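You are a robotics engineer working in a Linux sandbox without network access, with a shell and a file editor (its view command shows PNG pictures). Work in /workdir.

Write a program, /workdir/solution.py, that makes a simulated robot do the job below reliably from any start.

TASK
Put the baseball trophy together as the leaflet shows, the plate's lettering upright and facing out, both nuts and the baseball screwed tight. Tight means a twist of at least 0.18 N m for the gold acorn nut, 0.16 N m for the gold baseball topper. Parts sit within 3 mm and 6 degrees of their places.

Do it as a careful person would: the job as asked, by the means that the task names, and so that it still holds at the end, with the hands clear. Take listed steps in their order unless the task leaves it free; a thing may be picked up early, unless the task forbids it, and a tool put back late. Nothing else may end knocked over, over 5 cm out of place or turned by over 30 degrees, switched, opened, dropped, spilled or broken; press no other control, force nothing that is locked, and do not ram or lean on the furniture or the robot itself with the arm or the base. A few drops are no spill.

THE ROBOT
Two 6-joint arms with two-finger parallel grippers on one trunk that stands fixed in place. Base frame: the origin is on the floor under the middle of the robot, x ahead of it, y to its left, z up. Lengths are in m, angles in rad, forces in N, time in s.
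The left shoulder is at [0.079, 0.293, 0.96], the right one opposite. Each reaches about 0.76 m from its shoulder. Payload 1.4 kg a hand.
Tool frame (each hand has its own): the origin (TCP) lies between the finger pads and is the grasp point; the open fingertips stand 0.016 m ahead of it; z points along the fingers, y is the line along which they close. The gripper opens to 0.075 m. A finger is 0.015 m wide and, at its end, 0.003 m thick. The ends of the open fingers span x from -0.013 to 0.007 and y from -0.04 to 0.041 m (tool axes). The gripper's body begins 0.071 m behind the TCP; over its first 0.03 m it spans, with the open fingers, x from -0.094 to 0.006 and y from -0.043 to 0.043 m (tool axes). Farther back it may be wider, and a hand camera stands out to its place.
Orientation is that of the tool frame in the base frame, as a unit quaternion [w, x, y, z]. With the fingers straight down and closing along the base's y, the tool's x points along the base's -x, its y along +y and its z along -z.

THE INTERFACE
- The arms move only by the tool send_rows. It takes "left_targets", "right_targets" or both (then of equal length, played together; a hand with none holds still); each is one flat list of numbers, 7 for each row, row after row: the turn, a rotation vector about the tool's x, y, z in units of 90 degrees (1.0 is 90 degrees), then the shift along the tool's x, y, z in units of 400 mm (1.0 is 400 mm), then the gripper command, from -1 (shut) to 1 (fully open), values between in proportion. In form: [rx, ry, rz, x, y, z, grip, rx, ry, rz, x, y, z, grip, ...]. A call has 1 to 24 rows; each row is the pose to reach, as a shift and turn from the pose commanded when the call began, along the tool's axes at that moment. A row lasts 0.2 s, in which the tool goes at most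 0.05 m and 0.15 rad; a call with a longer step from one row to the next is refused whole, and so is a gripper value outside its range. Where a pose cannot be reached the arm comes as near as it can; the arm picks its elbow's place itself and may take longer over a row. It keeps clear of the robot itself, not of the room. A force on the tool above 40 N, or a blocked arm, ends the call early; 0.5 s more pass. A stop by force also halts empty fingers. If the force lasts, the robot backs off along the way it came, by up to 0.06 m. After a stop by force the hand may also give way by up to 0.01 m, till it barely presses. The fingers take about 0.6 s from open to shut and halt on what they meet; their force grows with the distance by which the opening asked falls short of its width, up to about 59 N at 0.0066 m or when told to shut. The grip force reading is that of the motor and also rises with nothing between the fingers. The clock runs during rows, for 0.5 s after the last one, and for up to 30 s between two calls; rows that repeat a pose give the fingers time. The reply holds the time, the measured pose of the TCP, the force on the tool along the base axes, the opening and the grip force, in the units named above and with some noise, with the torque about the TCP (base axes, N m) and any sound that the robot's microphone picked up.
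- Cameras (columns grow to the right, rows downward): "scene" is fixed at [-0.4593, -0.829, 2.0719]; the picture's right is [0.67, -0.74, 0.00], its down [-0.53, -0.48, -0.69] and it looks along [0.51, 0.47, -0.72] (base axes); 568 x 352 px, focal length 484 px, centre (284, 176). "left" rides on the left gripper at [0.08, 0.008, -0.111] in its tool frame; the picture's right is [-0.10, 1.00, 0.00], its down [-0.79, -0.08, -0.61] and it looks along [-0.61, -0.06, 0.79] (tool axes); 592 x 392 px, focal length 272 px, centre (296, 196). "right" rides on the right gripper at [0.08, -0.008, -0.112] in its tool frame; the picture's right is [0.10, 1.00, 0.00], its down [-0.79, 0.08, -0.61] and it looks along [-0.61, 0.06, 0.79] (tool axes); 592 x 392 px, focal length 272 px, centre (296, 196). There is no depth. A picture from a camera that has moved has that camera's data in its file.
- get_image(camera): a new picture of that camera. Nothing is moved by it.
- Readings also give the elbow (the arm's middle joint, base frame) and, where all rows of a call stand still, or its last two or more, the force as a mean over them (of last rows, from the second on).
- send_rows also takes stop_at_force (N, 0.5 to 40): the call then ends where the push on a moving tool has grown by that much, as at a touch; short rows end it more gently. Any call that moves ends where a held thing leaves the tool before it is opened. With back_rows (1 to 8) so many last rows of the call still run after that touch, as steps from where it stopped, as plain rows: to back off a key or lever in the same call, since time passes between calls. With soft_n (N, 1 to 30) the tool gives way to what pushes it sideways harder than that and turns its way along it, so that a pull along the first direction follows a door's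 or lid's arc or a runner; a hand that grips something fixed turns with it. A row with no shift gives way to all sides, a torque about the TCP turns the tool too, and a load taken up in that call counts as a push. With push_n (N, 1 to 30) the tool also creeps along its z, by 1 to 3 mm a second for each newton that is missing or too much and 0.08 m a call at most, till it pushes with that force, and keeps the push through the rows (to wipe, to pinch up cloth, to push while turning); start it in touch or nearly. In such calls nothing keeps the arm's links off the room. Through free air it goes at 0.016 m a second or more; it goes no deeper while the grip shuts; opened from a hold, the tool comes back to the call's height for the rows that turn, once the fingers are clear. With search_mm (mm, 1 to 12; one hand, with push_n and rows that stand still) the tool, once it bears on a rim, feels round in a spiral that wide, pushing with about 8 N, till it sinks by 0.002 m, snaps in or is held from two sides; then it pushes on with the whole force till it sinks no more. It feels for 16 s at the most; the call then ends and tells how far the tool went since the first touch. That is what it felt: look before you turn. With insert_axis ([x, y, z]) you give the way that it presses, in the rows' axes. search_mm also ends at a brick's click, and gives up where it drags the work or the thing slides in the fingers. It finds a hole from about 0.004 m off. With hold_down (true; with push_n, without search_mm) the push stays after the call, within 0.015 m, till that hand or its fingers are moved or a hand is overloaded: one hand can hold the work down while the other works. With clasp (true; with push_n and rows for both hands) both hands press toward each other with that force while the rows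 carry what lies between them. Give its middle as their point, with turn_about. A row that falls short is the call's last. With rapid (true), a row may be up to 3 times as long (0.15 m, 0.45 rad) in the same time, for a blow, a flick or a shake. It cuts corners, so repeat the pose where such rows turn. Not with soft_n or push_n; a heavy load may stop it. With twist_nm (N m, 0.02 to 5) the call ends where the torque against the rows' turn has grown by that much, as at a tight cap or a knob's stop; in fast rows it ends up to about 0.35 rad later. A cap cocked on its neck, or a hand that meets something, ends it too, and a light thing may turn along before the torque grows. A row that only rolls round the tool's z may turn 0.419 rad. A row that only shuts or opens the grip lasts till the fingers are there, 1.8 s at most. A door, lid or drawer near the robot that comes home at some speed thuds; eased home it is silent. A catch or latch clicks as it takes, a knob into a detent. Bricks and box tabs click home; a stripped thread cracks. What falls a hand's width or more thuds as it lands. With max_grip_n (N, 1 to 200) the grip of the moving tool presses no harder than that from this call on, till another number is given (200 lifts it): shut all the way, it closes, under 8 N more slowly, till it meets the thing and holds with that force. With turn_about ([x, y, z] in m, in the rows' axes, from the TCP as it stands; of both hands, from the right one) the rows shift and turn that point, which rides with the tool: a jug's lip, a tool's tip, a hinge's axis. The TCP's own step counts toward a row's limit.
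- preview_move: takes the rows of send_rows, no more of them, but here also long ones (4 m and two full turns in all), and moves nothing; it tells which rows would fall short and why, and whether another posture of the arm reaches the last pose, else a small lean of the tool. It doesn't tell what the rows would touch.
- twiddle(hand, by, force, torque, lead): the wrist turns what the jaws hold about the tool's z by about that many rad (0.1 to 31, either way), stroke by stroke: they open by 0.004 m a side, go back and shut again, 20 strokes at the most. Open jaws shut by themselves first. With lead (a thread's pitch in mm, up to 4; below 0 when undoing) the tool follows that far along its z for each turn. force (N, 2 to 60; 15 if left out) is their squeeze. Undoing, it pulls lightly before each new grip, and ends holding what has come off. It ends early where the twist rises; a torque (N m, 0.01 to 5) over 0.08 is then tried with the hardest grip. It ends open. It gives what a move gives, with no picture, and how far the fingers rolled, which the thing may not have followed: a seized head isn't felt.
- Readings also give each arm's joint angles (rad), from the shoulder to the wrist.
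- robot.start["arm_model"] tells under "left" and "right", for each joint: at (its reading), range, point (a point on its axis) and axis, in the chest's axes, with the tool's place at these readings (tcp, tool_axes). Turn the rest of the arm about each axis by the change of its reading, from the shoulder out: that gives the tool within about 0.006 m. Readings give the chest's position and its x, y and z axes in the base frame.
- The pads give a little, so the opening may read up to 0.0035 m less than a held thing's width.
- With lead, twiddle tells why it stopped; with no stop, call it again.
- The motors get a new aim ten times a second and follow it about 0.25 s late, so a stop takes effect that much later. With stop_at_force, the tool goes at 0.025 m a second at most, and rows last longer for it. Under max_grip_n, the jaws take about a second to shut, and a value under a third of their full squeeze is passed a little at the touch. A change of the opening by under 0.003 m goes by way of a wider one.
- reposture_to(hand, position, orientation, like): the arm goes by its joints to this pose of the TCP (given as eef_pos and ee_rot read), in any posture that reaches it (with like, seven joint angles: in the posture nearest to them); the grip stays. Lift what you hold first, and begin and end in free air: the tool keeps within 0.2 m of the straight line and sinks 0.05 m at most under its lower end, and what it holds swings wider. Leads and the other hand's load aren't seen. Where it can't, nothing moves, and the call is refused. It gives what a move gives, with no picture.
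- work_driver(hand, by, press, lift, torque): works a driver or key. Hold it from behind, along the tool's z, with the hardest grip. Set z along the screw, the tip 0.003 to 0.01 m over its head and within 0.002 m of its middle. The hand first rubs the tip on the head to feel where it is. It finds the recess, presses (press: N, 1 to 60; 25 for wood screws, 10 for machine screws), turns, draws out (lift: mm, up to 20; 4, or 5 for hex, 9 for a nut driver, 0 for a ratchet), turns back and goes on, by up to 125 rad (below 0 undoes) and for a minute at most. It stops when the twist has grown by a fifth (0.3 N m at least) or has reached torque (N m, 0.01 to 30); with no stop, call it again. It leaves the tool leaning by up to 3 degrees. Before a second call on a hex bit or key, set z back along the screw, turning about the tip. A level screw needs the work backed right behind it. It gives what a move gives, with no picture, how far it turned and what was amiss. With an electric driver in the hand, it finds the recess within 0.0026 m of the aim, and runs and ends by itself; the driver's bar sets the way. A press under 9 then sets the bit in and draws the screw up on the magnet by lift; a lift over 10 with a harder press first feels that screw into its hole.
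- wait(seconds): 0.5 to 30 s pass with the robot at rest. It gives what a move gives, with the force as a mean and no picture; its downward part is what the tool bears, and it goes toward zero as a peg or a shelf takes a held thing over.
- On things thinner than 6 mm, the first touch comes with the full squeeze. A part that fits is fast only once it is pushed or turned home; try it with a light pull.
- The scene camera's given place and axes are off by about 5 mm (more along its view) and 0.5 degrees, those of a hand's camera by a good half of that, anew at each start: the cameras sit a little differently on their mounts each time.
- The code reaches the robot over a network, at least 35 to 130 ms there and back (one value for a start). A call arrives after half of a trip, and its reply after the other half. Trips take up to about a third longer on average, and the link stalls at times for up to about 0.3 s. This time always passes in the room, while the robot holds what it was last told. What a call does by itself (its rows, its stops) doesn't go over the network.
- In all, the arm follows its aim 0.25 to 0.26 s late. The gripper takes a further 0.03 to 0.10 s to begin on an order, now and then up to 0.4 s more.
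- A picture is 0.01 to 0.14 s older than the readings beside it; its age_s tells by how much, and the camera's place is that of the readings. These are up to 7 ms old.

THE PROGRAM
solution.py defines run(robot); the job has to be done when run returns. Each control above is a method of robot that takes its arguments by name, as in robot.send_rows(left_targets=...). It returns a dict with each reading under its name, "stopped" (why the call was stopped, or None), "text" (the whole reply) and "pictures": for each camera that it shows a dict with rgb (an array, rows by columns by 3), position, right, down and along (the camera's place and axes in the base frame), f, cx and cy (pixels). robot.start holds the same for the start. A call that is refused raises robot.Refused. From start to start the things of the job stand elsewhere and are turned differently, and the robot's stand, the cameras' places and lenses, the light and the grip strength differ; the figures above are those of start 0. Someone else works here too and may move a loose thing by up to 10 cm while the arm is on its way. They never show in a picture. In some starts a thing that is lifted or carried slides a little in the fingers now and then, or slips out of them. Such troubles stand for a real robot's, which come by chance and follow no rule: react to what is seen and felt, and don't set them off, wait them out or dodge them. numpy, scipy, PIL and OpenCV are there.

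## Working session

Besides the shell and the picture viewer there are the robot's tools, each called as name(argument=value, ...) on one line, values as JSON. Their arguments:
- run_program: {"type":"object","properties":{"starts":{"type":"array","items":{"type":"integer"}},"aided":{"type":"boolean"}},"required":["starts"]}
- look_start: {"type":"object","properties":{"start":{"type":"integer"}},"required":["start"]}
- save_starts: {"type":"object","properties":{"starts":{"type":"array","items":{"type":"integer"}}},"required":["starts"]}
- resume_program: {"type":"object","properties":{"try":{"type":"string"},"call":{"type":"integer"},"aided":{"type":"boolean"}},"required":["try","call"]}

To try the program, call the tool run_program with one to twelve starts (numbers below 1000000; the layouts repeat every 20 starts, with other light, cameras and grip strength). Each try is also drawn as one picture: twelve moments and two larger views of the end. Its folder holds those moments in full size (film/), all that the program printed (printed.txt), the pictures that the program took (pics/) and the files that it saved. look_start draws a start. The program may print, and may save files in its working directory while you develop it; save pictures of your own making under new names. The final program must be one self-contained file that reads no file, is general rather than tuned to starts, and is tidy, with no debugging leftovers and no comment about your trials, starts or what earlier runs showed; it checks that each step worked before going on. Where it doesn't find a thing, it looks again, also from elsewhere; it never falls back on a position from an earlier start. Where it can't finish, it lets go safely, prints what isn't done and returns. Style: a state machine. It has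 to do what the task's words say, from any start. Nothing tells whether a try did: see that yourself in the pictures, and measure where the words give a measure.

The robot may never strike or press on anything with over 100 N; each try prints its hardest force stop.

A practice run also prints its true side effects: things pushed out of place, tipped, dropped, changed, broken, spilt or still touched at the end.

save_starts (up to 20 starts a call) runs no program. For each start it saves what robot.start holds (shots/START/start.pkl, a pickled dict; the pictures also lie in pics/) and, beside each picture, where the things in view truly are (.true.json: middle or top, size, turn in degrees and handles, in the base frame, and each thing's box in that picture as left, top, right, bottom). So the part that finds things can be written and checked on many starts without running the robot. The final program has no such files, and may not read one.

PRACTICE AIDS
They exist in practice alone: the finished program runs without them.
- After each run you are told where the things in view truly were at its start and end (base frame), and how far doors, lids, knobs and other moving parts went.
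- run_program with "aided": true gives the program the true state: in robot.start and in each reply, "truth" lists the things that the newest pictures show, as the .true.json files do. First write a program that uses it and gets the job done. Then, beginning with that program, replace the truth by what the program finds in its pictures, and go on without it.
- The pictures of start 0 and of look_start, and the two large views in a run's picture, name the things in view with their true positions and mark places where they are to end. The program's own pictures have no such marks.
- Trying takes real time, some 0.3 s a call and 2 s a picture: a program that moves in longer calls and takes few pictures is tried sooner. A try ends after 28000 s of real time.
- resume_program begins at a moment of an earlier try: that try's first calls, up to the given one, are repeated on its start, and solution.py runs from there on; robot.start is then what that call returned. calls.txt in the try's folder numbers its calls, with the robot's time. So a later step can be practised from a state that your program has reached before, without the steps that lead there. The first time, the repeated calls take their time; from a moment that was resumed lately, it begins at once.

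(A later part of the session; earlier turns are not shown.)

```bash
cd /workdir; cat src/c_view.py src/d_world.py
```

```text
from b_shapes import *
# ---------------------------------------------------------------- pictures

# Hues as log(red / green) and log(blue / green), less those of the table.
HUES = np.array([[0, 0], [0.42, -1.1], [1.7, 0.1], [0.17, 0.1], [0.17, 0.1], [0.3, -0.17]] + [[0.17, 0.1]] * 3)
TINTS = np.exp(np.insert(HUES, 1, 0, axis=1))
TINTS /= norm(TINTS)[:, None]

# How well a kind of thing in a pose covers a patch of colour, and if enough of it is in plain view.
Match = namedtuple('Match', 'score plain kind pose yaw')


def ramp(value, low, high):
    return np.clip((value - low) / (high - low), 0, 1)


def rows_of(table, chosen):
    return {key: column[chosen] for key, column in table.items()}


class View:
    """One picture, with a map for each colour and the pose of its camera."""

    def __init__(self, picture):
        self.pose, self.focal = np.eye(4), picture['f']
        self.centre = np.array([picture['cx'], picture['cy']]) - 0.5
        image = picture['rgb'].astype(np.float32)
        self.size = np.array(image.shape[1::-1])
        logs = np.log(cv2.GaussianBlur(image, (0, 0), 0.8) + 6)
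        a, b, light = logs[..., 0] - logs[..., 1], logs[..., 2] - logs[..., 1], logs[..., 1]
        table = (a + b < -0.12) & (a < 0) & (b > -0.45) & (light > 3.7)
        if table.sum() < 500:
            raise Trouble('the camera does not see the table')
        for _ in range(3):
            a0, b0 = np.median(a[table]), np.median(b[table])
            table = (np.hypot(a - a0, b - b0) < 0.06) & (light > 3.7)
        self.image = (image / np.exp([a0, 0, b0])).astype(np.float32)
        a, b, light = a - a0, b - b0, np.exp(light - np.median(light[table]))
        red = ramp(a, 0.55, 0.8) * ramp(b, -0.55, -0.35)
        gold = ramp(-b, 0.25, 0.5) * (1 - red)
        wood = ramp(a, 0.15, 0.25) * ramp(-b, 0, 0.08) * (1 - gold) * (1 - red)
        green = (1 - ramp(0.85 * a + 0.5 * b, 0.06, 0.13)) * (1 - gold) * ramp(light, 0.15, 0.3)
        grey = np.clip(1 - red - gold - wood - green, 0, 1)
        dark = (1 - ramp(light, 0.45, 0.65)) * (1 - red) * (1 - gold)
        self.maps = np.stack([green, gold, red, grey * ramp(light, 0.25, 0.45), dark, wood, grey, dark])
        # What may lie just inside and just outside the outline of a piece of each colour.
        self.inner, lit = self.maps.copy(), ramp(light, 0.15, 0.3)
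        self.inner[RED] = np.maximum(red, ramp(a, 0.2, 0.35) * ramp(b, -0.25, -0.12))
        self.inner[[STONE, STEEL]] *= 1 - ramp(a, 0.33, 0.43)
        self.beside = np.stack([1 - green, (1 - gold) * lit, (1 - self.inner[RED]) * lit, green,
                                1 - dark, green, green, 1 - dark])
        # Grey things can be told only where the table is behind them.
        solid = cv2.morphologyEx(table.astype(np.uint8), cv2.MORPH_OPEN, np.ones((7, 7)))
        if solid.any():
            cv2.fillConvexPoly(solid, cv2.convexHull(cv2.findNonZero(solid)), 1)
        self.over_table = solid > 0

    def project(self, points):
        seen = apply(inv(self.pose), points)
        depth = seen[..., 2]
        return self.focal * seen[..., :2] / np.maximum(depth, 1e-3)[..., None] + self.centre, depth

    def rays(self, pixels):
        return np.c_[(pixels - self.centre) / self.focal, np.ones(len(pixels))] @ self.pose[:3, :3].T

    def ground(self, pixel, height):
        ray = self.rays(np.array([pixel]))[0]
        return self.pose[:3, 3] + ray * (height - self.pose[2, 3]) / min(ray[2], -1e-3)

    def within(self, pixels, border=3):
        return ((pixels > border) & (pixels < self.size - 1 - border)).all(-1)

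    def cells(self, pixels):
        return tuple(np.moveaxis(np.clip(np.rint(pixels), 0, self.size - 1).astype(int), -1, 0)[::-1])

    def read(self, maps, colour, pixels):
        return maps[(colour, *self.cells(pixels))]

    def cast(self, things, pixels):
        """The depth, the number and the colour of the piece that each pixel shows."""
        rays = self.rays(pixels)
        depth, number, colour = np.full(len(rays), np.inf), np.full(len(rays), -1), np.full(len(rays), TABLE)
        lengths = (rays * rays).sum(1)
        for i, thing in enumerate(things):
            back = inv(thing.pose())
            eye, local = apply(back, self.pose[:3, 3]), rays @ back[:3, :3].T
            for j, piece in enumerate(thing.pieces):
                way = piece.middle - eye
                near = np.flatnonzero(way @ way - (local @ way) ** 2 / lengths < piece.radius ** 2)
                slope = local[near] @ piece.planes[:, :3].T + 1e-12
                steps = -(piece.planes[:, :3] @ eye + piece.planes[:, 3]) / slope
                enter = np.where(slope < 0, steps, -np.inf).max(1)
                hit = (enter < np.where(slope > 0, steps, np.inf).min(1)) & (enter > 0) & (enter < depth[near])
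                depth[near[hit]], number[near[hit]], colour[near[hit]] = enter[hit], 10 * i + j, piece.colour
        return depth, number, colour

    def contour(self, piece, pose):
        """Points along a piece's outline: pixels, normals, depths and places on the piece."""
        pixels, depth = self.project(apply(pose, piece.corners))
        if depth.min() < 0.03:
            return np.zeros((0, 8))
        a = cv2.convexHull(pixels.astype(np.float32), returnPoints=False)[:, 0]
        b = np.roll(a, -1)
        sides = pixels[b] - pixels[a]
        lengths = norm(sides) + 1e-9
        ends = np.r_[0, np.cumsum(lengths)]
        spacing = min(3, ends[-1] / 24)
        along = np.arange(spacing / 2, ends[-1], spacing)
        k = np.searchsorted(ends, along) - 1
        a, b, share = a[k], b[k], ((along - ends[k]) / lengths[k])[:, None]
        pixels = pixels[a] + share * sides[k]
        share = share * depth[a, None] / (share * depth[a, None] + (1 - share) * depth[b, None])
        places = np.c_[depth, piece.corners]
        return np.c_[pixels, sides[k, ::-1] * [1, -1] / lengths[k, None], places[a] + share * (places[b] - places[a])]

    def outline(self, things):
        """The stretches of outline that should show against another colour."""
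        found = [np.zeros((0, 10))]
        for i, thing in enumerate(things):
            pose = thing.pose()
            for j, piece in enumerate(thing.pieces):
                if piece.traced:
                    points = self.contour(piece, pose)
                    found.append(np.c_[points, np.tile([10 * i + j, piece.colour], (len(points), 1))])
        found = np.vstack(found)
        found = found[self.within(found[:, :2])]
        edges = dict(pixel=found[:, :2], normal=found[:, 2:4], depth=found[:, 4], point=found[:, 5:8],
                     number=found[:, 8].astype(int), thing=found[:, 8].astype(int) // 10, colour=found[:, 9].astype(int))
        u, n, inside = edges['pixel'], edges['normal'], edges['colour']
        t = n[:, ::-1] * [-1, 1]
        probes = np.vstack([u - 0.7 * n, u - 2 * n + t, u + n, u + 2.5 * n + t, u + 2.5 * n - t])
        depth, number, colour = (column.reshape(5, -1) for column in self.cast(things, probes))
        clear = (number[0] == edges['number']) & (colour[1] == inside) & (depth[3] > edges['depth'] - 0.01)
        clear &= (colour[2] != inside) & (colour[2] == colour[3]) & (colour[3] == colour[4]) & (colour[2] < FINGER)
        clear &= (colour[2] == TABLE) & self.over_table[self.cells(u + 4 * n)] | ~np.isin(inside, (STONE, STEEL, WOOD))
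        # Nothing can be told against the floor or in deep shadow, and from close by a rod's thread frays its outline.
        clear &= (inside != STEEL) | (edges['depth'] > 0.09)
        clear &= self.read(self.inner, inside, u + 4 * n) + self.read(self.beside, inside, u + 4 * n) > 0.5
        return rows_of(edges, clear & (colour[2] != DARK))

    def agreement(self, edges, pixels, inward=1.5, outward=2.5):
        """How well an outline, with its points at these pixels, parts its colour from another."""
        n, colour = edges['normal'], edges['colour']
        return (self.read(self.inner, colour, pixels - inward * n) * self.read(self.beside, colour, pixels + outward * n)).mean(-1)

    def best_shift(self, edges, reach, step=1):
        """The shift in pixels at which an outline agrees most with the picture."""
        edges = rows_of(edges, slice(None, None, len(edges['pixel']) // 150 + 1))
        grid = np.arange(-int(reach / step), int(reach / step) + 1) * step
        shifts = np.stack(np.meshgrid(grid, grid), -1).reshape(-1, 1, 2)
        score = self.agreement(edges, edges['pixel'] + shifts)
        best = (score - 0.03 * norm(shifts[:, 0]) / reach).argmax()
        return shifts[best, 0], score[best]

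    def measure(self, edges, reach, shift=0):
        """Finds each edge point along its normal, to a fraction of a pixel."""
        steps = np.arange(-reach - 3, reach + 3.01, 0.5)
        u, n, colour = edges['pixel'] + shift, edges['normal'], edges['colour']
        if not len(u):
            return dict(edges, found=u)
        lines = u[:, None] + steps[:, None] * n[:, None]
        t = (n[:, ::-1] * [-1, 1])[:, None]
        profile = sum(cv2.remap(self.image, (lines + k * t).astype(np.float32), None, cv2.INTER_LINEAR,
                                borderMode=cv2.BORDER_REPLICATE) for k in (-1, 0, 1)) / 3
        inner, outer = (self.read(maps, colour[:, None], lines) for maps in (self.inner, self.beside))
        likely = np.maximum(inner[:, :-12], inner[:, 2:-10]) * np.maximum(outer[:, 12:], outer[:, 10:-2])
        # The edge is where the background's share rises most, however the piece is shaded.
        tint, behind = TINTS[colour], np.where(np.isin(colour, (GOLD, RED))[:, None], TINTS[STONE], TINTS[TABLE])
        mix = behind - (behind * tint).sum(1)[:, None] * tint
        mix[np.isin(colour, (DARK, FINGER))] = 1
        signal = (profile * (mix / norm(mix)[:, None])[:, None]).sum(2)
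        slope = np.lib.stride_tricks.sliding_window_view(signal, 9, axis=1) @ [-.3, -.7, -1, -.7, 0, .7, 1, .7, .3]
        slope, rows = slope[:, 2:-2], np.arange(len(u))
        k = (slope * (likely + 0.05))[:, 1:-1].argmax(1) + 1
        for _ in range(2):
            k = k + (slope[rows, k + 1] > slope[rows, k]) - (slope[rows, k - 1] > slope[rows, k]) * 1
            k = np.clip(k, 1, slope.shape[1] - 2)
        before, peak, after = slope[rows, k - 1], slope[rows, k], slope[rows, k + 1]
        offset = steps[6 + k] + 0.25 * (after - before) / np.maximum(2 * peak - before - after, 1e-6)
        good = (peak >= np.maximum(before, after)) & (likely[rows, k] > 0.4) & (peak > 6)
        return rows_of(dict(edges, found=u + offset[:, None] * n), good)

    def mask(self, pieces, pose, mask=None):
        mask = np.zeros(self.size[::-1], np.uint8) if mask is None else mask
        for piece in pieces:
            pixels, depth = self.project(apply(pose, piece.corners[apply(inv(self.pose) @ pose, piece.corners)[:, 2] > 0.005]))
            if len(depth) > 2:
                cv2.fillConvexPoly(mask, cv2.convexHull(np.rint(pixels * 8).astype(np.int32)), 1, shift=3)
        return mask

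    def cover(self, things):
        """The pixels that these things take up, with a small border."""
        mask = np.zeros(self.size[::-1], np.uint8)
        for thing in things:
            self.mask(thing.pieces, thing.pose(), mask)
        return cv2.dilate(mask, np.ones((5, 5))) > 0

    def blobs(self, colour, free, known):
        """The patches of one colour that lie on the table and are not accounted for."""
        patches = ((self.maps[STEEL if colour == STONE else colour] > 0.5) & free).astype(np.uint8)
        patches = cv2.morphologyEx(patches, cv2.MORPH_CLOSE, np.ones((3, 3)))
        patches = cv2.morphologyEx(patches, cv2.MORPH_OPEN, np.ones((7, 7) if colour == STONE else (3, 3)))
        count, labels, stats, _ = cv2.connectedComponentsWithStats(patches)
        for label in np.flatnonzero(stats[1:, cv2.CC_STAT_AREA] > 50) + 1:
            blob = (labels == label).astype(np.uint8)
            rim = (cv2.dilate(blob, np.ones((11, 11))) > cv2.dilate(blob, np.ones((5, 5)))) & ~known
            if rim.any() and self.maps[TABLE][rim].mean() > (0.65 if colour == STONE else 0.55):
                yield blob

    def match(self, blob, free, kind, rest):
        """The pose in which a kind of thing, resting so, covers a blob best."""
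        pieces = [piece for piece in SHAPES[kind] if piece.colour != STEEL]
        height = TOP + apply(rest, pieces[0].middle)[2]
        free = free.astype(np.uint8)

        def middle(mask):
            moments = cv2.moments(mask, True)
            return self.ground(np.array([moments['m10'], moments['m01']]) / max(moments['m00'], 1), height)

        def attempt(yaw):
            pose = frame((*target[:2], TOP)) @ spin(yaw) @ rest
            for _ in range(2):
                pose = frame(np.clip(target - middle(self.mask(pieces, pose) & free), -0.05, 0.05)) @ pose
            whole = self.mask(pieces, pose)
            shared, shown = cv2.countNonZero(whole & blob), cv2.countNonZero(whole & free)
            plain = shown > 0.6 * whole.sum() and self.within(self.project(apply(pose, pieces[0].corners))[0], -3).all()
            return Match(shared / (shown + cv2.countNonZero(blob) - shared), plain, kind, pose, yaw)

        target = middle(blob)
        if not (0.15 < target[0] < 1 and abs(target[1]) < 0.9 and norm(target - self.pose[:3, 3]) < 0.8):
            return Match(0, False, kind, None, 0)
        if kind in ROUND and abs(rest[2, 2]) > 0.99:
            return attempt(0)
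        best = max(map(attempt, np.arange(0, 360, 20) * DEG), key=lambda one: one.score)
        for step in np.array([10, 5, 2.5]) * DEG:
            best = max([best, attempt(best.yaw - step), attempt(best.yaw + step)], key=lambda one: one.score)
        return best

    def share(self, colour, piece, pose):
        """How much of a piece's place in the picture has a colour."""
        inside = self.mask([piece], pose) > 0
        return self.maps[colour][inside].mean() if inside.any() else 0.0

    def presence(self, thing, things):
        """How much of what should show of a thing has its colour."""
        pixels = np.argwhere(self.mask(thing.pieces, thing.pose()))[:, ::-1]
        pixels = pixels[::len(pixels) // 400 + 1]
        _, number, colour = self.cast(things, pixels)
        own = (number // 10 == things.index(thing)) & (colour == thing.pieces[0].colour)
        return self.read(self.inner, colour[own], pixels[own]).mean() if own.sum() > 30 else 0.0
from c_view import *
# --------------------------------------------------------------- the filter

SLACK = np.array([3.2, 0.8, 0.3, 0.3, 1.0, 0.8]) * MM  # play between motor and link
WOBBLE = np.array([1 * MM] * 3 + [0.2 * DEG] * 3)  # what the arm model leaves over
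STANDING = np.array([0.03, 0.03, 0.1 * MM, 0.05 * DEG, 0.05 * DEG, 0.3])


class ArmModel:
    """Where a hand and its camera truly are, given the motors' angles."""

    DOUBT = np.r_[[0.04] * 6, [0.012] * 3, [0.015] * 3, WOBBLE, [0.003] * 3, [0.005] * 3, [0.3] * 8]

    def __init__(self, start, side):
        self.side, self.chain = side, Chain(start, side)
        self.q, self.sense, self.gap = self.chain.at.copy(), np.zeros(6), start[side + '_finger_gap']
        self.given_mount = inv(self.chain.home) @ self.camera_as_read(start['pictures'][side])
        self.mount, self.stand = self.given_mount, frame(self.chain.points[0])
        self.offsets, self.wobble, self.blur = np.zeros(6), np.zeros(6), np.zeros(8)
        self.q_seen, self.slot = self.q, None

    @staticmethod
    def camera_as_read(picture):
        axes = np.c_[picture['right'], picture['down'], picture['along']]
        return frame(picture['position'], Rotation.from_matrix(axes).as_matrix())

    def pose(self, q=None):
        link = self.q - SLACK * self.sense if q is None else q
        return nudged(self.stand @ frame(-self.chain.points[0]) @ self.chain.forward(link + self.offsets), self.wobble)

    def solve(self, pose):
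        """The joint angles that truly bring the tool to a pose, or None."""
        q = self.chain.inverse(frame(self.chain.points[0]) @ inv(self.stand) @ nudged(pose, -self.wobble))
        return None if q is None else q - self.offsets

    def change(self, delta):
        self.offsets = self.offsets + delta[:6]
        self.stand = nudged(self.stand, delta[6:12])
        self.wobble = self.wobble + delta[12:18]
        self.mount = nudged(self.mount, delta[18:24])
        self.blur = self.blur + delta[24:]

    def twists(self, size, camera=False):
        twists, pose = np.zeros((6, size)), self.pose()
        own = [self.chain.twists(self.q + self.offsets), twist_of(np.eye(3), self.stand[:3, 3]),
               twist_of(np.eye(3), pose[:3, 3]), camera * twist_of(pose[:3, :3], (pose @ self.mount)[:3, 3])]
        twists[:, self.slot[:24]] = np.hstack(own)
        return twists

    def hand(self):
        return [Thing('left finger', frame((0, self.gap / 2, 0)), self),
                Thing('right finger', frame((0, -self.gap / 2, 0)), self), Thing('palm', np.eye(4), self)]


class World:
    """A Kalman filter over the errors of the arms and the poses of the things."""

    def __init__(self, arms):
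        self.arms, self.things, self.members, self.cov = arms, [], [], np.zeros((0, 0))
        for arm in arms:
            self.enrol(arm, arm.DOUBT)

    def enrol(self, member, doubt):
        member.slot = len(self.cov) + np.arange(len(doubt))
        self.cov = np.pad(self.cov, (0, len(doubt)))
        self.members.append(member)
        self.loosen(member.slot, doubt)

    def loosen(self, slot, doubt):
        self.cov[slot, slot] += np.square(doubt)

    def jostle(self, thing, shift, turn, sag=0.0):
        """Allows for a held thing having shifted and turned between the fingers, and slid down by sag."""
        askew = turn / 6 if thing.kind in ('plate', 'base') else turn
        lever = np.linalg.inv(twist_of(np.eye(3), thing.local[:3, 3])) * [shift, shift / 3, shift, askew, turn, askew]
        lever = np.c_[lever, np.r_[thing.parent.pose()[2, :3] * sag, 0, 0, 0]]
        self.cov[np.ix_(thing.slot, thing.slot)] += lever @ lever.T

    def put(self, thing, pose, parent, doubt):
        """Starts a thing afresh at a pose in the world, carried by parent."""
        thing.parent, thing.doubted = parent, False
        thing.local = pose if parent is None else inv(parent.pose()) @ pose
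        if thing.slot is None:
            self.enrol(thing, np.zeros(6))
        if thing not in self.things:
            self.things.append(thing)
        self.cov[thing.slot] = self.cov[:, thing.slot] = 0
        self.loosen(thing.slot, doubt)

    def age(self, arm):
        """Forgets as much of the arm's wobble as it has moved since its last picture."""
        keep, slot = 0.97 * np.exp(-(norm(arm.q - arm.q_seen) / 0.6) ** 2), arm.slot[12:18]
        arm.wobble, arm.q_seen = arm.wobble * keep, arm.q
        self.cov[slot] *= keep
        self.cov[:, slot] *= keep
        self.loosen(slot, WOBBLE * np.sqrt(1 - keep ** 2))

    def linearise(self, arm, view, things, edges):
        """How far each edge point moves along its normal with each state."""
        size = len(self.cov)
        camera, jacobian = arm.twists(size, True), np.zeros((len(edges['pixel']), size))
        for i in np.unique(edges['thing']):
            own = edges['thing'] == i
            points, n = apply(things[i].pose(), edges['point'][own]), edges['normal'][own]
            seen = apply(inv(view.pose), points)
            pull = np.c_[n, -(n * seen[:, :2]).sum(1) / seen[:, 2]] * view.focal / seen[:, 2:] @ view.pose[:3, :3].T
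            jacobian[own] = np.c_[pull, np.cross(points, pull)] @ (things[i].twists(size) - camera)
        jacobian[np.arange(len(jacobian)), arm.slot[24:][edges['colour']]] = 1
        return jacobian

    def spread(self, arm, view, things, edges):
        jacobian = self.linearise(arm, view, things, edges)
        return np.sqrt(((jacobian @ self.cov) * jacobian).sum(1))

    def solve(self, arm, view, things, edges, moved, scatter):
        """One robust step of the update; moved sums up the steps so far."""
        jacobian = self.linearise(arm, view, things, edges)
        miss = ((edges['pixel'] - edges['found']) * edges['normal']).sum(1) + arm.blur[edges['colour']]
        # Neighbouring points err alike, so a long outline counts for less per point.
        trust = 1 / (0.4 + np.bincount(edges['number'])[edges['number']] / 100)
        # So do the pictures of a held part, which all show it from one side.
        trust *= np.array([0.3 if thing.parent is arm and thing.kind in ROUND else 1 for thing in things])[edges['thing']]
        step = np.zeros(len(moved))
        for widen in (6, 3, 1.5, 1, 1):
            weight = trust / (1 + ((miss + jacobian @ step) / (scatter * widen)) ** 2) / max(1, scatter) ** 2
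            gain = np.eye(len(moved)) + self.cov @ (jacobian.T * weight @ jacobian)
            step = -np.linalg.solve(gain, self.cov @ (jacobian.T @ (weight * miss)) + moved)
        self.shift(step)
        moved += step
        view.pose = arm.pose() @ arm.mount
        edges['miss'] = miss + jacobian @ step
        return gain

    def shift(self, step):
        for member in self.members:
            member.change(step[member.slot])

    def rough_fit(self, arm, view, things, moved):
        """Brings a camera that is still far off within a few pixels."""
        edges = view.outline(things)
        edges = rows_of(edges, np.array([things[i].parent is not arm for i in edges['thing']], bool))
        if len(edges['pixel']) < 30:
            return False
        reach = min(48, 3 * np.percentile(self.spread(arm, view, things, edges), 20))
        if reach < 7:
            return True
        tries = []
        for roll in np.linspace(-1, 1, 9) * reach / 400:
            turned = (edges['pixel'] - view.centre) @ rot([0, 0, roll])[:2, :2] + view.centre
            shift, score = view.best_shift(dict(edges, pixel=turned), reach, 2 + (reach > 20))
            tries.append((score, turned + shift))
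        score, edges['found'] = max(tries, key=lambda one: one[0])
        if score > 0.25:
            self.solve(arm, view, things, edges, moved, 4)
        return score > 0.25

    def fit(self, arm, view, things, fitted, rough=False):
        """Fits the things to a picture; returns the share of each outline that was found."""
        view.pose, moved = arm.pose() @ arm.mount, np.zeros(len(self.cov))
        if rough and not self.rough_fit(arm, view, things, moved):
            return {}
        for reach in (5, 4, 3, 2, 2):
            edges = view.outline(things)
            shifts, keep = np.zeros_like(edges['pixel']), np.zeros(len(edges['pixel']), bool)
            expected = np.bincount(edges['thing'], minlength=len(things))
            spread = self.spread(arm, view, things, edges)
            for i in np.flatnonzero(expected >= 10):
                own = edges['thing'] == i
                search = np.clip(3 * spread[own].max(), 5, 16) if reach > 3 else 1
                shifts[own], score = view.best_shift(rows_of(edges, own), search)
                keep[own] = score > 0.3 and things[i] in fitted
            edges = view.measure(rows_of(edges, keep), reach, shifts[keep] * (reach > 3))
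            if len(edges['pixel']) < 10:
                self.shift(-moved)
                view.pose, found = arm.pose() @ arm.mount, np.zeros(len(things))
                break
            gain = self.solve(arm, view, things, edges, moved, 1.5 if reach > 3 else 0.6)
        else:
            self.cov = np.linalg.solve(gain, self.cov)
            self.cov = (self.cov + self.cov.T) / 2
            close = abs(edges['miss']) < np.maximum(1, 0.7 * MM * view.focal / edges['depth'])
            found = np.bincount(edges['thing'][close], minlength=len(things))
        view.edges, view.things = edges, things
        return {thing: found[i] / expected[i] for i, thing in enumerate(things) if expected[i] >= 20 and thing in fitted}
```

```bash
cd /workdir; cat src/e_arm.py src/f_plan.py src/g_sight.py
```

```text
from d_world import *
# ------------------------------------------------------------------- motion

LAG = np.array([5.3, 13, 9, 6.5, 9, 6.5]) * MM + SLACK  # how far friction keeps a joint behind its aim
STIFFNESS = np.array([80, 80, 80, 12, 12, 12])  # N m per rad
OPEN = 0.075


class Arm(ArmModel):
    """Moves one arm to true poses, making up for the friction in its joints."""

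    def __init__(self, robot, side):
        super().__init__(robot.start, side)
        self.robot, self.held, self.opening, self.parked = robot, None, OPEN, False
        self.aim, self.goal, self.way, self.trim = self.q, self.q, np.zeros(6), np.zeros(6)
        self.idle = [0.05]  # readings of the torque while the wrist turned freely
        self.shunned = []  # joint angles of grasps that did not work out

    def read(self, reply):
        w, *xyz = reply[self.side + '_ee_rot']
        q = self.chain.inverse(frame(reply[self.side + '_eef_pos'], Rotation.from_quat([*xyz, w]).as_matrix()))
        self.q = np.array(reply[self.side + '_joint angles'])[Chain.JOINTS] if q is None else q
        self.sense, self.gap = np.tanh((self.aim - self.q) / 0.003), reply[self.side + '_finger_gap']
        return reply

    def picture(self):
        picture = self.robot.get_image(camera=self.side)['pictures'][self.side]
        q = self.chain.inverse(self.camera_as_read(picture) @ inv(self.given_mount))
        self.q = self.q if q is None else q
        return picture

    def send(self, aims, **options):
        """Commands these joint angles, one row each or more where the step is too long."""
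        rows, last = [], self.aim
        for aim in aims:
            step = between(self.chain.forward(last), self.chain.forward(aim))
            count = int(max(norm(step[:3]) / 0.04, norm(step[3:]) / 0.145, abs(aim - last).max() / 0.15)) + 1
            rows += list(np.linspace(last, aim, count + 1)[1:])
            last = aim
        for first in range(0, len(rows), 24):
            back, targets = inv(self.chain.forward(self.aim)), []
            for self.aim in rows[first:first + 24]:
                step = back @ self.chain.forward(self.aim)
                targets += [*rotvec(step) / (np.pi / 2), *step[:3, 3] / 0.4, 2 * self.opening / OPEN - 1]
            reply = self.read(self.robot.send_rows(**{self.side + '_targets': list(map(float, targets))}, **options))
            if reply['stopped'] or any('reach' in key or 'short' in key for key in reply):
                self.resume()
                raise (Resisted if 'torque' in str(reply['stopped']) else Trouble)(f'the {self.side} arm was held up')
        return reply

    def resume(self):
        """Makes the arm's present pose its command, after a call that ended elsewhere."""
        pose = self.chain.forward(self.q)
        *xyz, w = Rotation.from_matrix(pose[:3, :3]).as_quat()
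        self.aim = self.q
        self.aim_at_rest()
        self.read(self.robot.reposture_to(hand=self.side, position=pose[:3, 3].tolist(), orientation=[w, *xyz]))

    def angles(self, pose):
        q = self.solve(pose)
        if self.chain.margin(q) < 0.02:
            raise Trouble(f'the {self.side} arm cannot reach that far')
        return q

    def follow(self, path, **options):
        """Leads the links along a path of joint angles."""
        aims, turned = [], self.goal
        for self.goal in path:
            moving = abs(self.goal - turned) > 0.002
            self.way, turned = np.where(moving, np.sign(self.goal - turned), self.way), np.where(moving, self.goal, turned)
            aims.append(self.goal + self.way * LAG + self.trim)
        return self.send(aims + aims[-1:], **options)

    def line(self, pose, step=0.012):
        """Goes straight to a pose, by step in each row."""
        start = self.pose(self.goal)
        change = between(start, pose)
        count = int(max(norm(change[:3]) / step, norm(change[3:]) / 0.06)) + 1
        return self.follow([self.angles(nudged(start, change * (i + 1) / count)) for i in range(count)])

    def error(self):
        """How far each link is short of its goal."""
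        return self.goal - self.q + SLACK * self.sense

    def settle(self, pose, tolerance):
        """Comes exactly to a pose, each joint from the side that it needs to go on downward."""
        self.goal = self.angles(pose)
        ahead = self.angles(raised(pose, -0.015)) - self.goal
        self.way = np.where(abs(ahead) > 0.002, np.sign(ahead), np.where(self.way, self.way, 1))
        for _ in range(3):
            aim = self.goal + self.way * LAG + self.trim
            back = aim - self.way * (2 * LAG + 0.012)
            self.send([back, back, back, (aim + back) / 2, (5 * aim + back) / 6, aim, aim])
            if norm(between(self.pose(), pose)[:3] * [1, 1, 0.5]) < tolerance:
                break
            self.trim = np.clip(self.trim + 0.6 * self.error(), -0.05, 0.05)

    def brace(self, force):
        """Leads the soft joints by as much as they give when the tool exerts a force."""
        wrench = np.r_[force, np.cross(self.pose()[:3, 3], force)]
        self.trim = wrench @ self.chain.twists(self.q) / STIFFNESS

    def relax(self):
        """Stays where the hand is and stops pushing."""
        self.aim_at_rest()
        self.send([self.q] * 2)

    def aim_at_rest(self):
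        self.goal, self.way, self.trim = self.q, np.zeros(6), np.zeros(6)

    def grip(self, opening):
        self.opening = opening
        self.send([self.aim] * 3)

    def feels(self, kind):
        """Tells if the fingers are as far apart as a part of this kind is wide."""
        width = HOLDS[kind].width * MM
        return max(width - 0.0045, width / 3) < self.gap < width + 0.003
from e_arm import *
# -------------------------------------------------------------- free space

SKINS = {kind: np.vstack([piece.skin() for piece in pieces]) for kind, pieces in SHAPES.items()}
CORNERS = {kind: np.vstack([piece.faces.reshape(-1, 3) for piece in pieces]) for kind, pieces in SHAPES.items()}
STAND_FRONT, STAND_TOP = 0.185, 0.92  # the hands keep out of the robot's own stand

Body = namedtuple('Body', 'kind pose')
Load = namedtuple('Load', 'kind local')


def bodies(arm, q, opening, load=None):
    """Wrist, hand and load at these joint angles."""
    tool = arm.pose(q)
    parts = [('palm', np.eye(4)), ('camera', np.eye(4)), ('wrist', frame(arm.chain.wrist) @ spin(-arm.chain.senses[5] * q[5])),
             ('left finger', frame((0, opening / 2, 0))), ('right finger', frame((0, -opening / 2, 0)))]
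    return [Body(kind, tool @ local) for kind, local in parts + ([(load.kind, load.local)] if load else [])]


def skin_of(parts):
    return np.vstack([np.zeros((0, 3))] + [apply(pose, SKINS[kind]) for kind, pose in parts])


class Room:
    """Tells how much room a hand has among the things on the table."""

    def __init__(self, things, points=()):
        self.points = np.vstack([skin_of((thing.kind, thing.pose()) for thing in things), *points])

    def gap(self, parts, most=0.03):
        """The distance from bodies to the nearest thing, up to most."""
        least = most
        for kind, pose in parts:
            for piece in SHAPES[kind]:
                offsets = self.points - apply(pose, piece.middle)
                near = self.points[np.einsum('ij,ij->i', offsets, offsets) < (piece.radius + least) ** 2]
                if len(near):
                    least = min(least, (apply(inv(pose), near) @ piece.planes[:, :3].T + piece.planes[:, 3]).max(1).min())
        return least

    def clearance(self, parts, touching=False):
        """The gap to things, table and stand; with touching, fingers and load may meet the table."""
        least = self.gap(parts)
        for kind, pose in parts:
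            corners = apply(pose, CORNERS[kind])
            least = min(least, np.maximum(corners[:, 0] - STAND_FRONT, corners[:, 2] - STAND_TOP).min() + 0.02)
            if not touching or kind in ('palm', 'camera', 'wrist'):
                least = min(least, corners[:, 2].min() - TOP)
        return least

    def route(self, arm, goal):
        """A path of joint angles on which hand and load touch nothing."""
        def room_at(q):
            opening = arm.gap if arm.held else max(arm.gap, arm.opening)
            return self.clearance(bodies(arm, q, opening, arm.held)) if arm.chain.margin(q) > 0.02 else -1

        def stretch(a, b):
            step = between(arm.pose(a), arm.pose(b))
            return list(np.linspace(a, b, int(max(norm(step[:3]) / 0.025, abs(b - a).max() / 0.1)) + 2)[1:])

        def free(q, need):
            place = arm.pose(q)[:3, 3]
            return room_at(q) >= min(need, *(room + 8 * need * norm(place - end) for room, end in zip(tight, places)))

        def lifted(q, height):
            pose = raised(arm.pose(q), height)
            inward = np.r_[arm.chain.shoulder - pose[:2, 3], 0]
            for share in np.arange(0, 0.4, 0.03):
                above = arm.solve(frame(inward * share) @ pose)
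                if arm.chain.margin(above) > 0.04:
                    return above
            return q

        ends = arm.goal, goal
        places, tight = [arm.pose(q)[:3, 3] for q in ends], [room_at(q) - 0.003 for q in ends]
        levels = max(place[2] for place in places) + np.arange(0, 0.2, 0.03)
        detours = [[]] + [[lifted(q, level - place[2]) for q, place in zip(ends, places)] for level in levels]
        swerves = [[a, (a + b) / 2 + CHANCE.normal(0, 0.25, 6), b] for a, b in detours[1:] for _ in range(10)]
        for need, choices in ((0.025, detours), (0.014, detours), (0.02, swerves), (0.006, detours + swerves)):
            for vias in choices:
                stops = [ends[0], *vias, goal]
                legs = [stretch(a, b) for a, b in zip(stops, stops[1:])]
                if all(free(q, need) for leg in legs for q in leg):
                    return [q for leg in legs for q in leg + leg[-1:]]
        raise Trouble(f'the {arm.side} arm finds no free way')
from f_plan import *
# ------------------------------------------------------------------ looking

CELL = 0.01
GRID = np.stack(np.meshgrid(np.arange(0.1, 1, CELL), np.arange(-0.9, 0.9, CELL), TOP, indexing='ij'), -1)[:, :, 0]
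IN_BLOCK = frame((0, 0, 4 * MM))
SEATED = np.array([0.4 * MM] * 3 + [0.5 * DEG] * 3)
PUT_DOWN = STANDING * [0.1, 0.1, 1, 1, 1, 0.2]


class Sight(World):
    """Keeps the world up to date from the pictures, and finds what is missing in it."""

    def __init__(self, arms):
        super().__init__(arms)
        self.votes = np.zeros(GRID.shape[:2])  # above zero where the table top has been seen
        self.unseen = np.ones(GRID.shape[:2])  # where a missing thing may be
        self.tuned, self.fingers_seen = set(), {arm: 0 for arm in arms}
        self.view, self.hand, self.shares = None, [], {}  # of the last picture

    def all(self, kind):
        return [thing for thing in self.things if thing.kind == kind]

    def one(self, kind):
        if not self.all(kind):
            raise Trouble(f'the {kind} is not where it was')
        return self.all(kind)[0]

    def missing(self):
        return [kind for kind, count in COUNTS.items() if len(self.all(kind)) < count]

    def stack(self, thing):
        """A thing with all that it carries."""
        return [thing] + [other for other in self.things if other.parent is thing]

    def loose(self):
        return [thing for thing in self.things if thing.parent is None and thing.kind not in ('base', 'block')]

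    def doubts(self):
        return [thing for thing in self.things if thing.doubted and thing.parent is None]

    def forget(self, thing):
        self.things = [other for other in self.things if other not in self.stack(thing)]
        self.unseen += 0.2 + np.exp(-(norm(GRID[..., :2] - thing.place()[:2]) / 0.15) ** 2)

    def leads(self):
        """Points worth looking at: things in doubt, or else table within reach that has not shown bare of late."""
        if self.doubts():
            return Room(self.doubts()).points
        reach = np.min([norm(GRID[..., :2] - arm.chain.shoulder) for arm in self.arms], 0)
        taken = cKDTree(Room(self.things).points[:, :2]).query(GRID[..., :2])[0] < 0.012
        weights = ((self.unseen * (self.table() > CELL) * ~taken + 1e-6) * (reach < 0.8)).ravel()
        return CHANCE.choice(GRID.reshape(-1, 3), 300, p=weights / weights.sum())

    def look(self, arm):
        """Takes a picture and brings the world up to date with it."""
        self.view, self.hand = View(arm.picture()), arm.hand()
        self.age(arm)
        for thing in self.things:
            if thing.parent is None:
                self.loosen(thing.slot, STANDING * [0.003, 0.003, 0, 0, 0, 0.003])
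        if self.fingers_seen[arm] < 4 and arm.gap > 0.07:
            self.fingers_seen[arm] += np.count_nonzero([*self.fit(arm, self.view, self.hand, self.hand).values()]) == 2
        self.shares = self.fit(arm, self.view, self.things + self.hand, self.things, rough=arm not in self.tuned)
        if self.shares.get(arm.held, 1) < 0.55:
            self.jostle(arm.held, 3 * MM, 6 * DEG)
            self.refit(arm, arm.held)
        if any(self.shares.get(base, 0) > 0.5 for base in self.all('base')):
            self.tuned.add(arm)
        if arm in self.tuned:
            self.chart()
            for thing in [thing for thing in self.shares if thing.parent is None]:
                thing.doubted = self.share(thing) < (0.5 if thing.kind in ROUND else 0.3)
                if thing.doubted and thing.kind == 'base':
                    self.trace(arm, thing)
                elif thing.doubted and self.vacant(thing):
                    self.forget(thing)
        if arm in self.tuned or not self.all('base'):
            self.discover(arm)

    def refit(self, arm, thing):
        self.shares.update(dict.fromkeys(self.stack(thing), 0))
        self.shares.update(self.fit(arm, self.view, self.things + self.hand, self.stack(thing)))

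    def share(self, thing):
        """How much of its outline, or of that of a part on it, the last picture has where expected."""
        return max(self.shares.get(one, 0) for one in self.stack(thing))

    def sees(self, thing):
        """Tells if the last picture shows a thing where it should be, by its outline or else by its colour."""
        if thing not in self.things:
            return False
        enough = {'plate': 0.65, 'base': 1}.get(thing.kind, 0.87)
        return self.share(thing) > 0.3 or self.view.presence(thing, self.things + self.hand) > enough

    def vacant(self, thing):
        """Tells if the picture shows the bare table where a thing should be."""
        shown = (self.view.mask(thing.pieces, thing.pose()) > 0) & ~self.view.cover(self.hand)
        return shown.any() and self.view.maps[TABLE][shown].mean() > 0.6

    def chart(self):
        """Notes where the last picture shows the bare table; from low down, its edge would pass for the top."""
        view = self.view
        pixels, depth = view.project(GRID)
        hidden = view.cover(self.things + self.hand)[view.cells(pixels)]
        shown, bare = view.within(pixels) & (depth > 0) & (depth < 0.8) & ~hidden, view.read(view.maps, TABLE, pixels) > 0.8
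        self.unseen[shown] *= np.where(bare, 0.01, 0.8)[shown]
        if view.pose[2, 3] > TOP + 0.2:
            self.votes[shown] += np.where(bare, 1, -1.5)[shown]

    def trace(self, arm, base):
        """Looks for the base, with all that is on it, round about where it was."""
        view, stack, pose = self.view, self.stack(base), base.pose()
        edges = view.outline(stack)
        edges = rows_of(edges, np.flatnonzero(edges['colour'] != STEEL)[::len(edges['pixel']) // 120 + 1])
        if len(edges['pixel']) < 60 or not view.within(view.project(apply(pose, base.pieces[0].corners))[0]).all():
            return
        points = np.array([apply(inv(pose) @ stack[i].pose(), point) for i, point in zip(edges['thing'], edges['point'])])
        steps = np.arange(-30, 31) * 0.004
        shifts, tries = np.array(list(itertools.product(steps, steps, [0]))), []
        for turn in np.arange(-8, 9) * 4 * DEG:
            scores = view.agreement(edges, view.project(apply(pose @ spin(turn), points) + shifts[:, None])[0], 4, 5)
            tries.append((scores.max(), frame(shifts[scores.argmax()]) @ pose @ spin(turn)))
        score, found = max(tries, key=lambda one: one[0])
        if score > max(0.5, view.agreement(edges, edges['pixel'], 4, 5) + 0.15):
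            self.put(base, found, None, PUT_DOWN)
            self.refit(arm, base)
            base.doubted = self.share(base) < 0.3

    def discover(self, arm):
        """Adds missing things, and moves those that show up in a new place."""
        view = self.view
        for colour in (STONE, WOOD, RED, GOLD):
            lost, kinds = self.doubts(), [kind for kind in COUNTS if SHAPES[kind][0].colour == colour]
            if not set(kinds) & {*self.missing(), *(thing.kind for thing in lost)}:
                continue
            sure = [thing for thing in self.things if thing not in lost and thing.parent not in lost]
            known = view.cover(sure)
            free = ~known & ~view.cover(self.hand) & (view.over_table | (colour != STONE))
            for blob in view.blobs(colour, free, known):
                open_ = free & (view.maps[GOLD] + view.maps[DARK] < 0.5) | (blob > 0) if colour == WOOD else free
                match = max((view.match(blob, open_, kind, np.eye(4)) for kind in kinds), key=lambda one: one.score)
                if match.score < 0.7 or not match.plain or not (arm in self.tuned or match.kind == 'base'):
                    continue
                if Room(sure).gap([(match.kind, match.pose)]) < -0.003:
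                    continue
                stale = [thing for thing in self.all(match.kind) if thing in lost and thing.doubted]
                if stale:
                    self.admit(arm, min(stale, key=lambda thing: norm(thing.place() - match.pose[:3, 3])), match.pose)
                elif match.kind in self.missing():
                    self.admit(arm, Thing(match.kind), match.pose)

    def admit(self, arm, thing, pose):
        """Puts a thing at a pose where a patch suggests it, if its outline bears that out."""
        view, things, former = self.view, list(self.things), thing.local
        if thing.kind == 'base':
            pose = max(pose, pose @ spin(np.pi), key=lambda one: view.share(DARK, thing.pieces[1], one))
            if view.share(DARK, thing.pieces[1], pose) < 0.3:
                return
        if thing.kind == 'block' and pose[0, 1] < 0:
            pose = pose @ spin(np.pi)
        for other in self.loose():
            if other.doubted and other is not thing and Room([other]).gap([(thing.kind, pose)]) < 0:
                self.forget(other)
        self.put(thing, pose, None, STANDING)
        if thing.kind == 'block' and not self.all('plate'):
            self.put(Thing('plate'), pose @ IN_BLOCK, thing, SEATED)
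        self.refit(arm, thing)
        if self.shares[thing] < (0.6 if thing.kind in ROUND else 0.4):
            self.things, thing.doubted = things, True
            thing.local, self.shares[thing] = pose if former is None else former, 0
        elif thing.kind == 'base':
            self.tuned.add(arm)

    def table(self):
        """For each cell, how far it is from the table's rim."""
        solid = cv2.morphologyEx(np.pad(self.votes > 0, 30).astype(np.uint8), cv2.MORPH_OPEN, np.ones((3, 3)))
        solid = cv2.morphologyEx(solid, cv2.MORPH_CLOSE, np.ones((27, 27)))
        return cv2.distanceTransform(solid, cv2.DIST_L2, 5)[30:-30, 30:-30] * CELL - CELL / 2
```

```bash
cd /workdir; cat src/h_grasp.py
```

```text
from g_sight import *
# ----------------------------------------------------------------- planning

# The leaflet's steps: the place of each part on the base, and the height at which it enters.
Step = namedtuple('Step', 'kind place entry')
STEPS = [Step('plate', (0, -30.3, 26), 34)] + [
    Step(kind, (x, 9.5, height), 151)
    for kind, height, xs in (('ring', 24, both(62)), ('column', 40, both(62)), ('slab', 125, [0]),
                             ('nut', 137, both(62)), ('topper', 137, [0])) for x in xs]
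HOVER, BACK_OFF = 0.006, 0.05

# A plan takes a thing with the tool at one pose and brings it to goal; sweep is the room that needs.
Plan = namedtuple('Plan', 'cost arm tool goal sweep', defaults=(None, []))


def wide(kind):
    """The opening with which the fingers come to a part."""
    return min(OPEN, (HOLDS[kind].width + (16 if kind == 'base' else 24)) * MM)


def seat_on(base, step, turn=0.0):
    return base @ frame(np.array(step.place) * MM) @ spin(turn)


def heights(step):
    """How far over its place a part is let go and is lined up; a ring slides down the rest of its rod."""
    return {'ring': 0.058, **THREADS}.get(step.kind, 0), (step.entry - step.place[2]) * MM + HOVER


def strain(arm, tool):
    """What a pose costs: more near a joint's stop, full stretch or a grasp that failed, endless out of reach."""
    q = arm.solve(tool)
    if arm.chain.margin(q) < 0.05 or q[2] < 0.45:
        return np.inf
    return (0.25 * q[5] ** 2 + 2 * max(0, 0.9 - q[2]) + 2 * max(0, 0.2 - arm.chain.margin(q))
            + sum(abs(q - shunned).max() < 0.2 for shunned in arm.shunned))


def passing(plan, room, tools, opening, load=None, need=0.004):
    """The plan with the hand passing these poses, and the cost of the lack of room there."""
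    sweep, least = [], 1.0
    for tool in tools:
        q = plan.arm.solve(tool)
        parts = q is not None and bodies(plan.arm, q, opening, load)
        least = min(least, room.clearance(parts, touching=True)) if parts else -1
        if least < need:
            return plan._replace(cost=np.inf)
        sweep += parts
    return plan._replace(cost=plan.cost + 40 * max(0, need + 0.015 - least), sweep=plan.sweep + sweep)


def cheapest(options, checked=lambda plan: plan, patience=8):
    """The plan with the least cost, checking the options in their order and only as far as needed."""
    best = Plan(np.inf, None, None)
    for option in sorted(options, key=lambda plan: plan.cost):
        if option.cost >= best.cost or not patience:
            break
        option = checked(option)
        best = min(best, option, key=lambda plan: plan.cost)
        patience -= option.cost < np.inf
    return best if best.cost < np.inf else None


def vantage(world, arms, active, targets):
    """A pose high over the table from which a hand's camera has a good view of the targets."""
    things = [thing for thing in world.things if thing.parent not in arms]
    room, view, plans, targets = Room(things), copy.copy(world.view), [], CHANCE.choice(targets, 200)
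    for _ in range(2000):
        arm, (yaw, slant, distance) = CHANCE.choice(arms), CHANCE.uniform((-2.2, 5 * DEG, 0.25), (2.2, 65 * DEG, 0.6))
        eye = apply(frame(CHANCE.choice(targets)) @ pointing(yaw, slant), (0, 0, -distance))
        tool = frame(eye) @ pointing(yaw, slant - 22 * DEG) @ frame(-arm.mount[:3, 3])
        if tool[0, 3] < 0.28 or tool[2, 3] < TOP + 0.2 or norm(tool[:2, 3] - arm.chain.shoulder) > 0.5 or strain(arm, tool) > 1.2:
            continue
        parts = bodies(arm, arm.solve(tool), arm.gap, arm.held)
        if room.clearance(parts) < 0.03:
            continue
        view.pose = tool @ arm.mount
        pixels, depth = view.project(targets)
        hand = [Thing(*part) for part in parts if part.kind not in ('camera', 'wrist')]
        shown = view.within(pixels, 40) & (view.cast(things + hand, pixels)[0] > depth - 0.004)
        worth = (shown * np.minimum(1, 0.3 / norm(targets - eye))).sum() * CHANCE.uniform(0.6, 1) * (1 + 0.2 * (arm is active))
        plans.append(Plan(-worth, arm, tool))
        if len(plans) == 30:
            break
    return cheapest(plans)


def grasps(arms, thing, upright=False):
    """The ways within reach to hold a standing part."""
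    hold, pose = HOLDS[thing.kind], thing.pose()
    if thing.kind in ('plate', 'base'):
        # The palm has to pass the rods; on the base it may help to close the fingers askew.
        tilts = [sign * tilt for sign in (1, -1) for tilt in (15, 30, 34, 38, 42, 46, 50)]
        ways = (0, 180), tilts, (0, 5, 10) if thing.kind == 'base' else [0], range(-24, 25, 6)
    else:
        ways = range(0, 360, 15), [0] if upright else (0, 15, 25, 33, 40, 46, 52, 58, 64), [0], [0]
    for yaw, tilt, skew, along in itertools.product(*ways):
        place = frame((np.array(hold.place) + (along, 0, skew / 3.5)) * MM, rot([skew * DEG, 0, 0]))
        tool = pose @ place @ pointing(yaw * DEG, tilt * DEG) @ frame((-4 * MM * np.sin(tilt * DEG), 0, -hold.depth * MM))
        for arm in arms:
            cost = strain(arm, tool)
            if cost < np.inf:
                cost = (cost + strain(arm, raised(tool, BACK_OFF))) / 2
                yield Plan(cost + abs(tilt) / 30 + skew / 3 + abs(along) / 40, arm, tool)


def approached(plan, kind, room):
    return passing(plan, room, [raised(plan.tool, height) for height in (0, 0.025, BACK_OFF)], wide(kind))


def placing(arm, load, goals, span, room, need=0.004):
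    """The best of the goals, each with its cost, to lower a held part to; span is the heights over it."""
    options = []
    for cost, goal in goals:
        tool = goal @ inv(load.local)
        cost += strain(arm, raised(tool, span[1] + 0.006))
        if cost < np.inf:
            options.append(Plan(cost + strain(arm, raised(tool, span[0])), arm, tool, goal))
    return cheapest(options, lambda plan: passing(
        plan, room, [raised(plan.tool, height + 0.002) for height in span], wide(load.kind), need=need), patience=4)


def seating(arm, load, step, base, room, need=0.004):
    """The best turn in which to bring a held part to its place, the camera in front if it can be."""
    turns = np.array({'plate': [0], 'slab': [0, 180]}.get(step.kind, range(0, 360, 15))) * DEG
    goals = [seat_on(base, step, turn) for turn in turns]
    costs = [0.3 * abs(wrap(heading(inv(base) @ goal @ inv(load.local)) + np.pi / 2)) for goal in goals]
    return placing(arm, load, zip(costs, goals), heights(step), room, need)


def carrying(options, thing, room, lowering, patience=8):
    """The best of these grasps, given how to plan the lowering of the part."""
    def checked(plan):
        plan = approached(plan, thing.kind, room)
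        end = plan.cost < np.inf and lowering(plan.arm, Load(thing.kind, inv(plan.tool) @ thing.pose()))
        if not end:
            return plan._replace(cost=np.inf)
        return plan._replace(cost=plan.cost + end.cost, goal=end.goal, sweep=plan.sweep + end.sweep)
    return cheapest(options, checked, patience)


def mounting(arms, thing, step, base, room):
    """The best way to take a part from where it is straight to its place on the base."""
    return carrying(grasps(arms, thing, upright=True), thing, room, lambda arm, load: seating(arm, load, step, base, room))


def on_grid(values, points):
    cells = np.rint((points[..., :2] - GRID[0, 0, :2]) / CELL).astype(int)
    return values[tuple(np.moveaxis(np.clip(cells, 0, np.array(values.shape) - 1), -1, 0))]


def spots(world, thing, arm, takers, sweep):
    """Free places on the table for a part, with their costs, best within the upright reach of a taker."""
    taken = Room([other for other in world.things if other is not thing], [skin_of(sweep)]).points
    taken, rim = cKDTree(taken[taken[:, 2] < TOP + 0.11, :2]), world.table()
    cells = GRID[::2, ::2].reshape(-1, 3)
    cells = cells[(on_grid(world.votes, cells) > 0) & (norm(cells[:, :2] - arm.chain.shoulder) < 0.62) & (norm(cells - thing.place()) > 0.03)]
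    reach = np.min([norm(cells[:, :2] - taker.chain.shoulder) for taker in takers], 0)
    costs = (8 * np.maximum(0, reach - 0.41) + 2 * (reach > 0.455) + 10 * np.maximum(0, 0.32 - cells[:, 0])
             + norm(cells - thing.place()))
    long, found = thing.kind == 'slab', []
    radius = 0.036 if long else norm(CORNERS[thing.kind][:, :2]).max()
    for turn in np.arange(0, 360, 30) * DEG:
        discs = cells[:, None] + np.linspace(-0.06, 0.06, 5)[:, None] * spin(turn)[:3, 0] * long
        gap, edge = taken.query(discs[..., :2])[0].min(1) - radius, on_grid(rim, discs).min(1) - radius
        total = costs + 20 * np.maximum(0, 0.06 - gap) + 20 * np.maximum(0, 0.05 - edge)
        total[(gap < 0.025) | (edge < 0.02)] = np.inf
        found += [(total[i], frame(cells[i]) @ spin(turn)) for i in np.argsort(total)[:30] if total[i] < np.inf]
    return found


def ferrying(world, arms, thing, takers, sweep, room):
    """The best way to move a part to a free place that is clear of sweep."""
    plans = []
    for arm in arms:
        goals = spots(world, thing, arm, takers, sweep)
        plans.append(goals and carrying(grasps([arm], thing), thing, room, patience=3, lowering=lambda arm, load: placing(
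            arm, load, goals, (0, BACK_OFF), room)))
    return cheapest(filter(None, plans))


def plumb(arm, place, roll=0.0):
    """The tool pointing straight down at a place, rolled from where its wrist is straight."""
    return frame(place) @ pointing(np.arctan2(*(place[:2] - arm.chain.shoulder)[::-1]), 0, roll)


def rod_strain(arm, base, step):
    """What it costs an arm to work straight down on a step's place."""
    return strain(arm, plumb(arm, seat_on(base, step)[:3, 3] + (0, 0, heights(step)[1] + 0.068)))


def holder_grasps(world, arms, thing):
    """The grasps on the holder or on the plate with which the palm clears the rods, one for each attitude."""
    base = world.one('base')
    pose = base.pose() if thing is base else thing.pose() @ inv(seat_on(np.eye(4), STEPS[0]))
    points = apply(inv(base.pose()), Room([one for one in world.stack(base) if one.kind != 'plate']).points)
    own, best = Room([], [apply(pose, points[points[:, 2] > 0.036])]), {}
    for plan in sorted(grasps(arms, thing), key=lambda plan: plan.cost):
        key = plan.arm, tuple(np.round(plan.tool[:3, :3].ravel(), 2))
        if key not in best and plan.cost < np.inf:
            plan = approached(plan, thing.kind, own)
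            if plan.cost < np.inf:
                best[key] = plan._replace(sweep=[])
    return list(best.values())


def path_to(start, site):
    change = between(start, site)
    return [nudged(start, change * share) for share in np.linspace(0, 1, int(norm(change[:3]) / 0.03) + 2)]


def hauling(options, base, site, room):
    """The best of these grasps to slide the base to a site."""
    def checked(plan):
        load = Load('base', inv(plan.tool) @ base.pose())
        tools = [pose @ inv(load.local) for pose in path_to(base.pose(), site)]
        plan = plan._replace(cost=plan.cost + max(strain(plan.arm, tool) for tool in tools + [raised(tools[-1], 0.04)]), goal=site)
        return passing(plan, room, tools[1:], wide('base'), load, need=0.012)
    return cheapest(options, lambda plan: checked(approached(plan, 'base', room)))


def sites(world, arms, pulls, plate_grasps):
    """Places for the base from which the arms can do the rest, with their costs, the best first."""
    base, plate, rim, found = world.one('base'), world.one('plate'), world.table(), []
    others = [thing for thing in world.things if thing.parent is None and thing is not base]
    outlines = [apply(thing.pose(), SKINS[thing.kind][SKINS[thing.kind][:, 2] < 0.003]) for thing in others]
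    owners, outlines = np.repeat(np.arange(len(others)), list(map(len, outlines))), np.vstack(outlines)
    tolls = np.array([np.inf if thing.kind == 'block' else 0.6 for thing in others])
    cells = GRID[::2, ::2].reshape(-1, 3)
    for turn in np.arange(-20, 31, 10) * DEG:
        axes = spin(heading(base.pose()) + turn)
        rods = cells[:, None] + apply(axes, [np.array(step.place) * MM for step in STEPS[1:3]])
        reach = np.min([norm(rods[..., :2] - arm.chain.shoulder) for arm in arms], 0).max(1)
        edge = on_grid(rim, cells[:, None] + apply(axes, SHAPES['base'][0].corners)).min(1)
        costs = (20 * np.maximum(0, reach - 0.36) + 20 * np.maximum(0, 0.34 - rods[..., 0].min(1))
                 + 20 * np.maximum(0, 0.03 - edge) + 2 * norm(cells - base.place()) + abs(turn))
        for i in np.flatnonzero((reach < 0.41) & (edge > 0.012) & (rods[..., 0].min(1) > 0.29)):
            site = frame(cells[i]) @ axes
            swept = np.any([(abs(apply(inv(pose), outlines)[:, :2]) < (0.11, 0.057)).all(1)
                            for pose in path_to(base.pose(), site)[1:]], 0)
            found.append(Plan(costs[i] + tolls[np.unique(owners[swept])].sum(), None, None, site))

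    def least(plans, move):
        return min((plan.cost + strain(plan.arm, move @ plan.tool) for plan in plans), default=np.inf)

    def checked(plan):
        cost = plan.cost + least(pulls, plan.goal @ inv(base.pose()))
        if plate.parent is not base:
            cost += least(plate_grasps, raised(seat_on(plan.goal, STEPS[0]), 0.02) @ inv(plate.pose()))
        return plan._replace(cost=cost)
    found = sorted(found, key=lambda plan: plan.cost)[:300]
    return sorted((plan for plan in map(checked, found) if plan.cost < np.inf), key=lambda plan: plan.cost)
```

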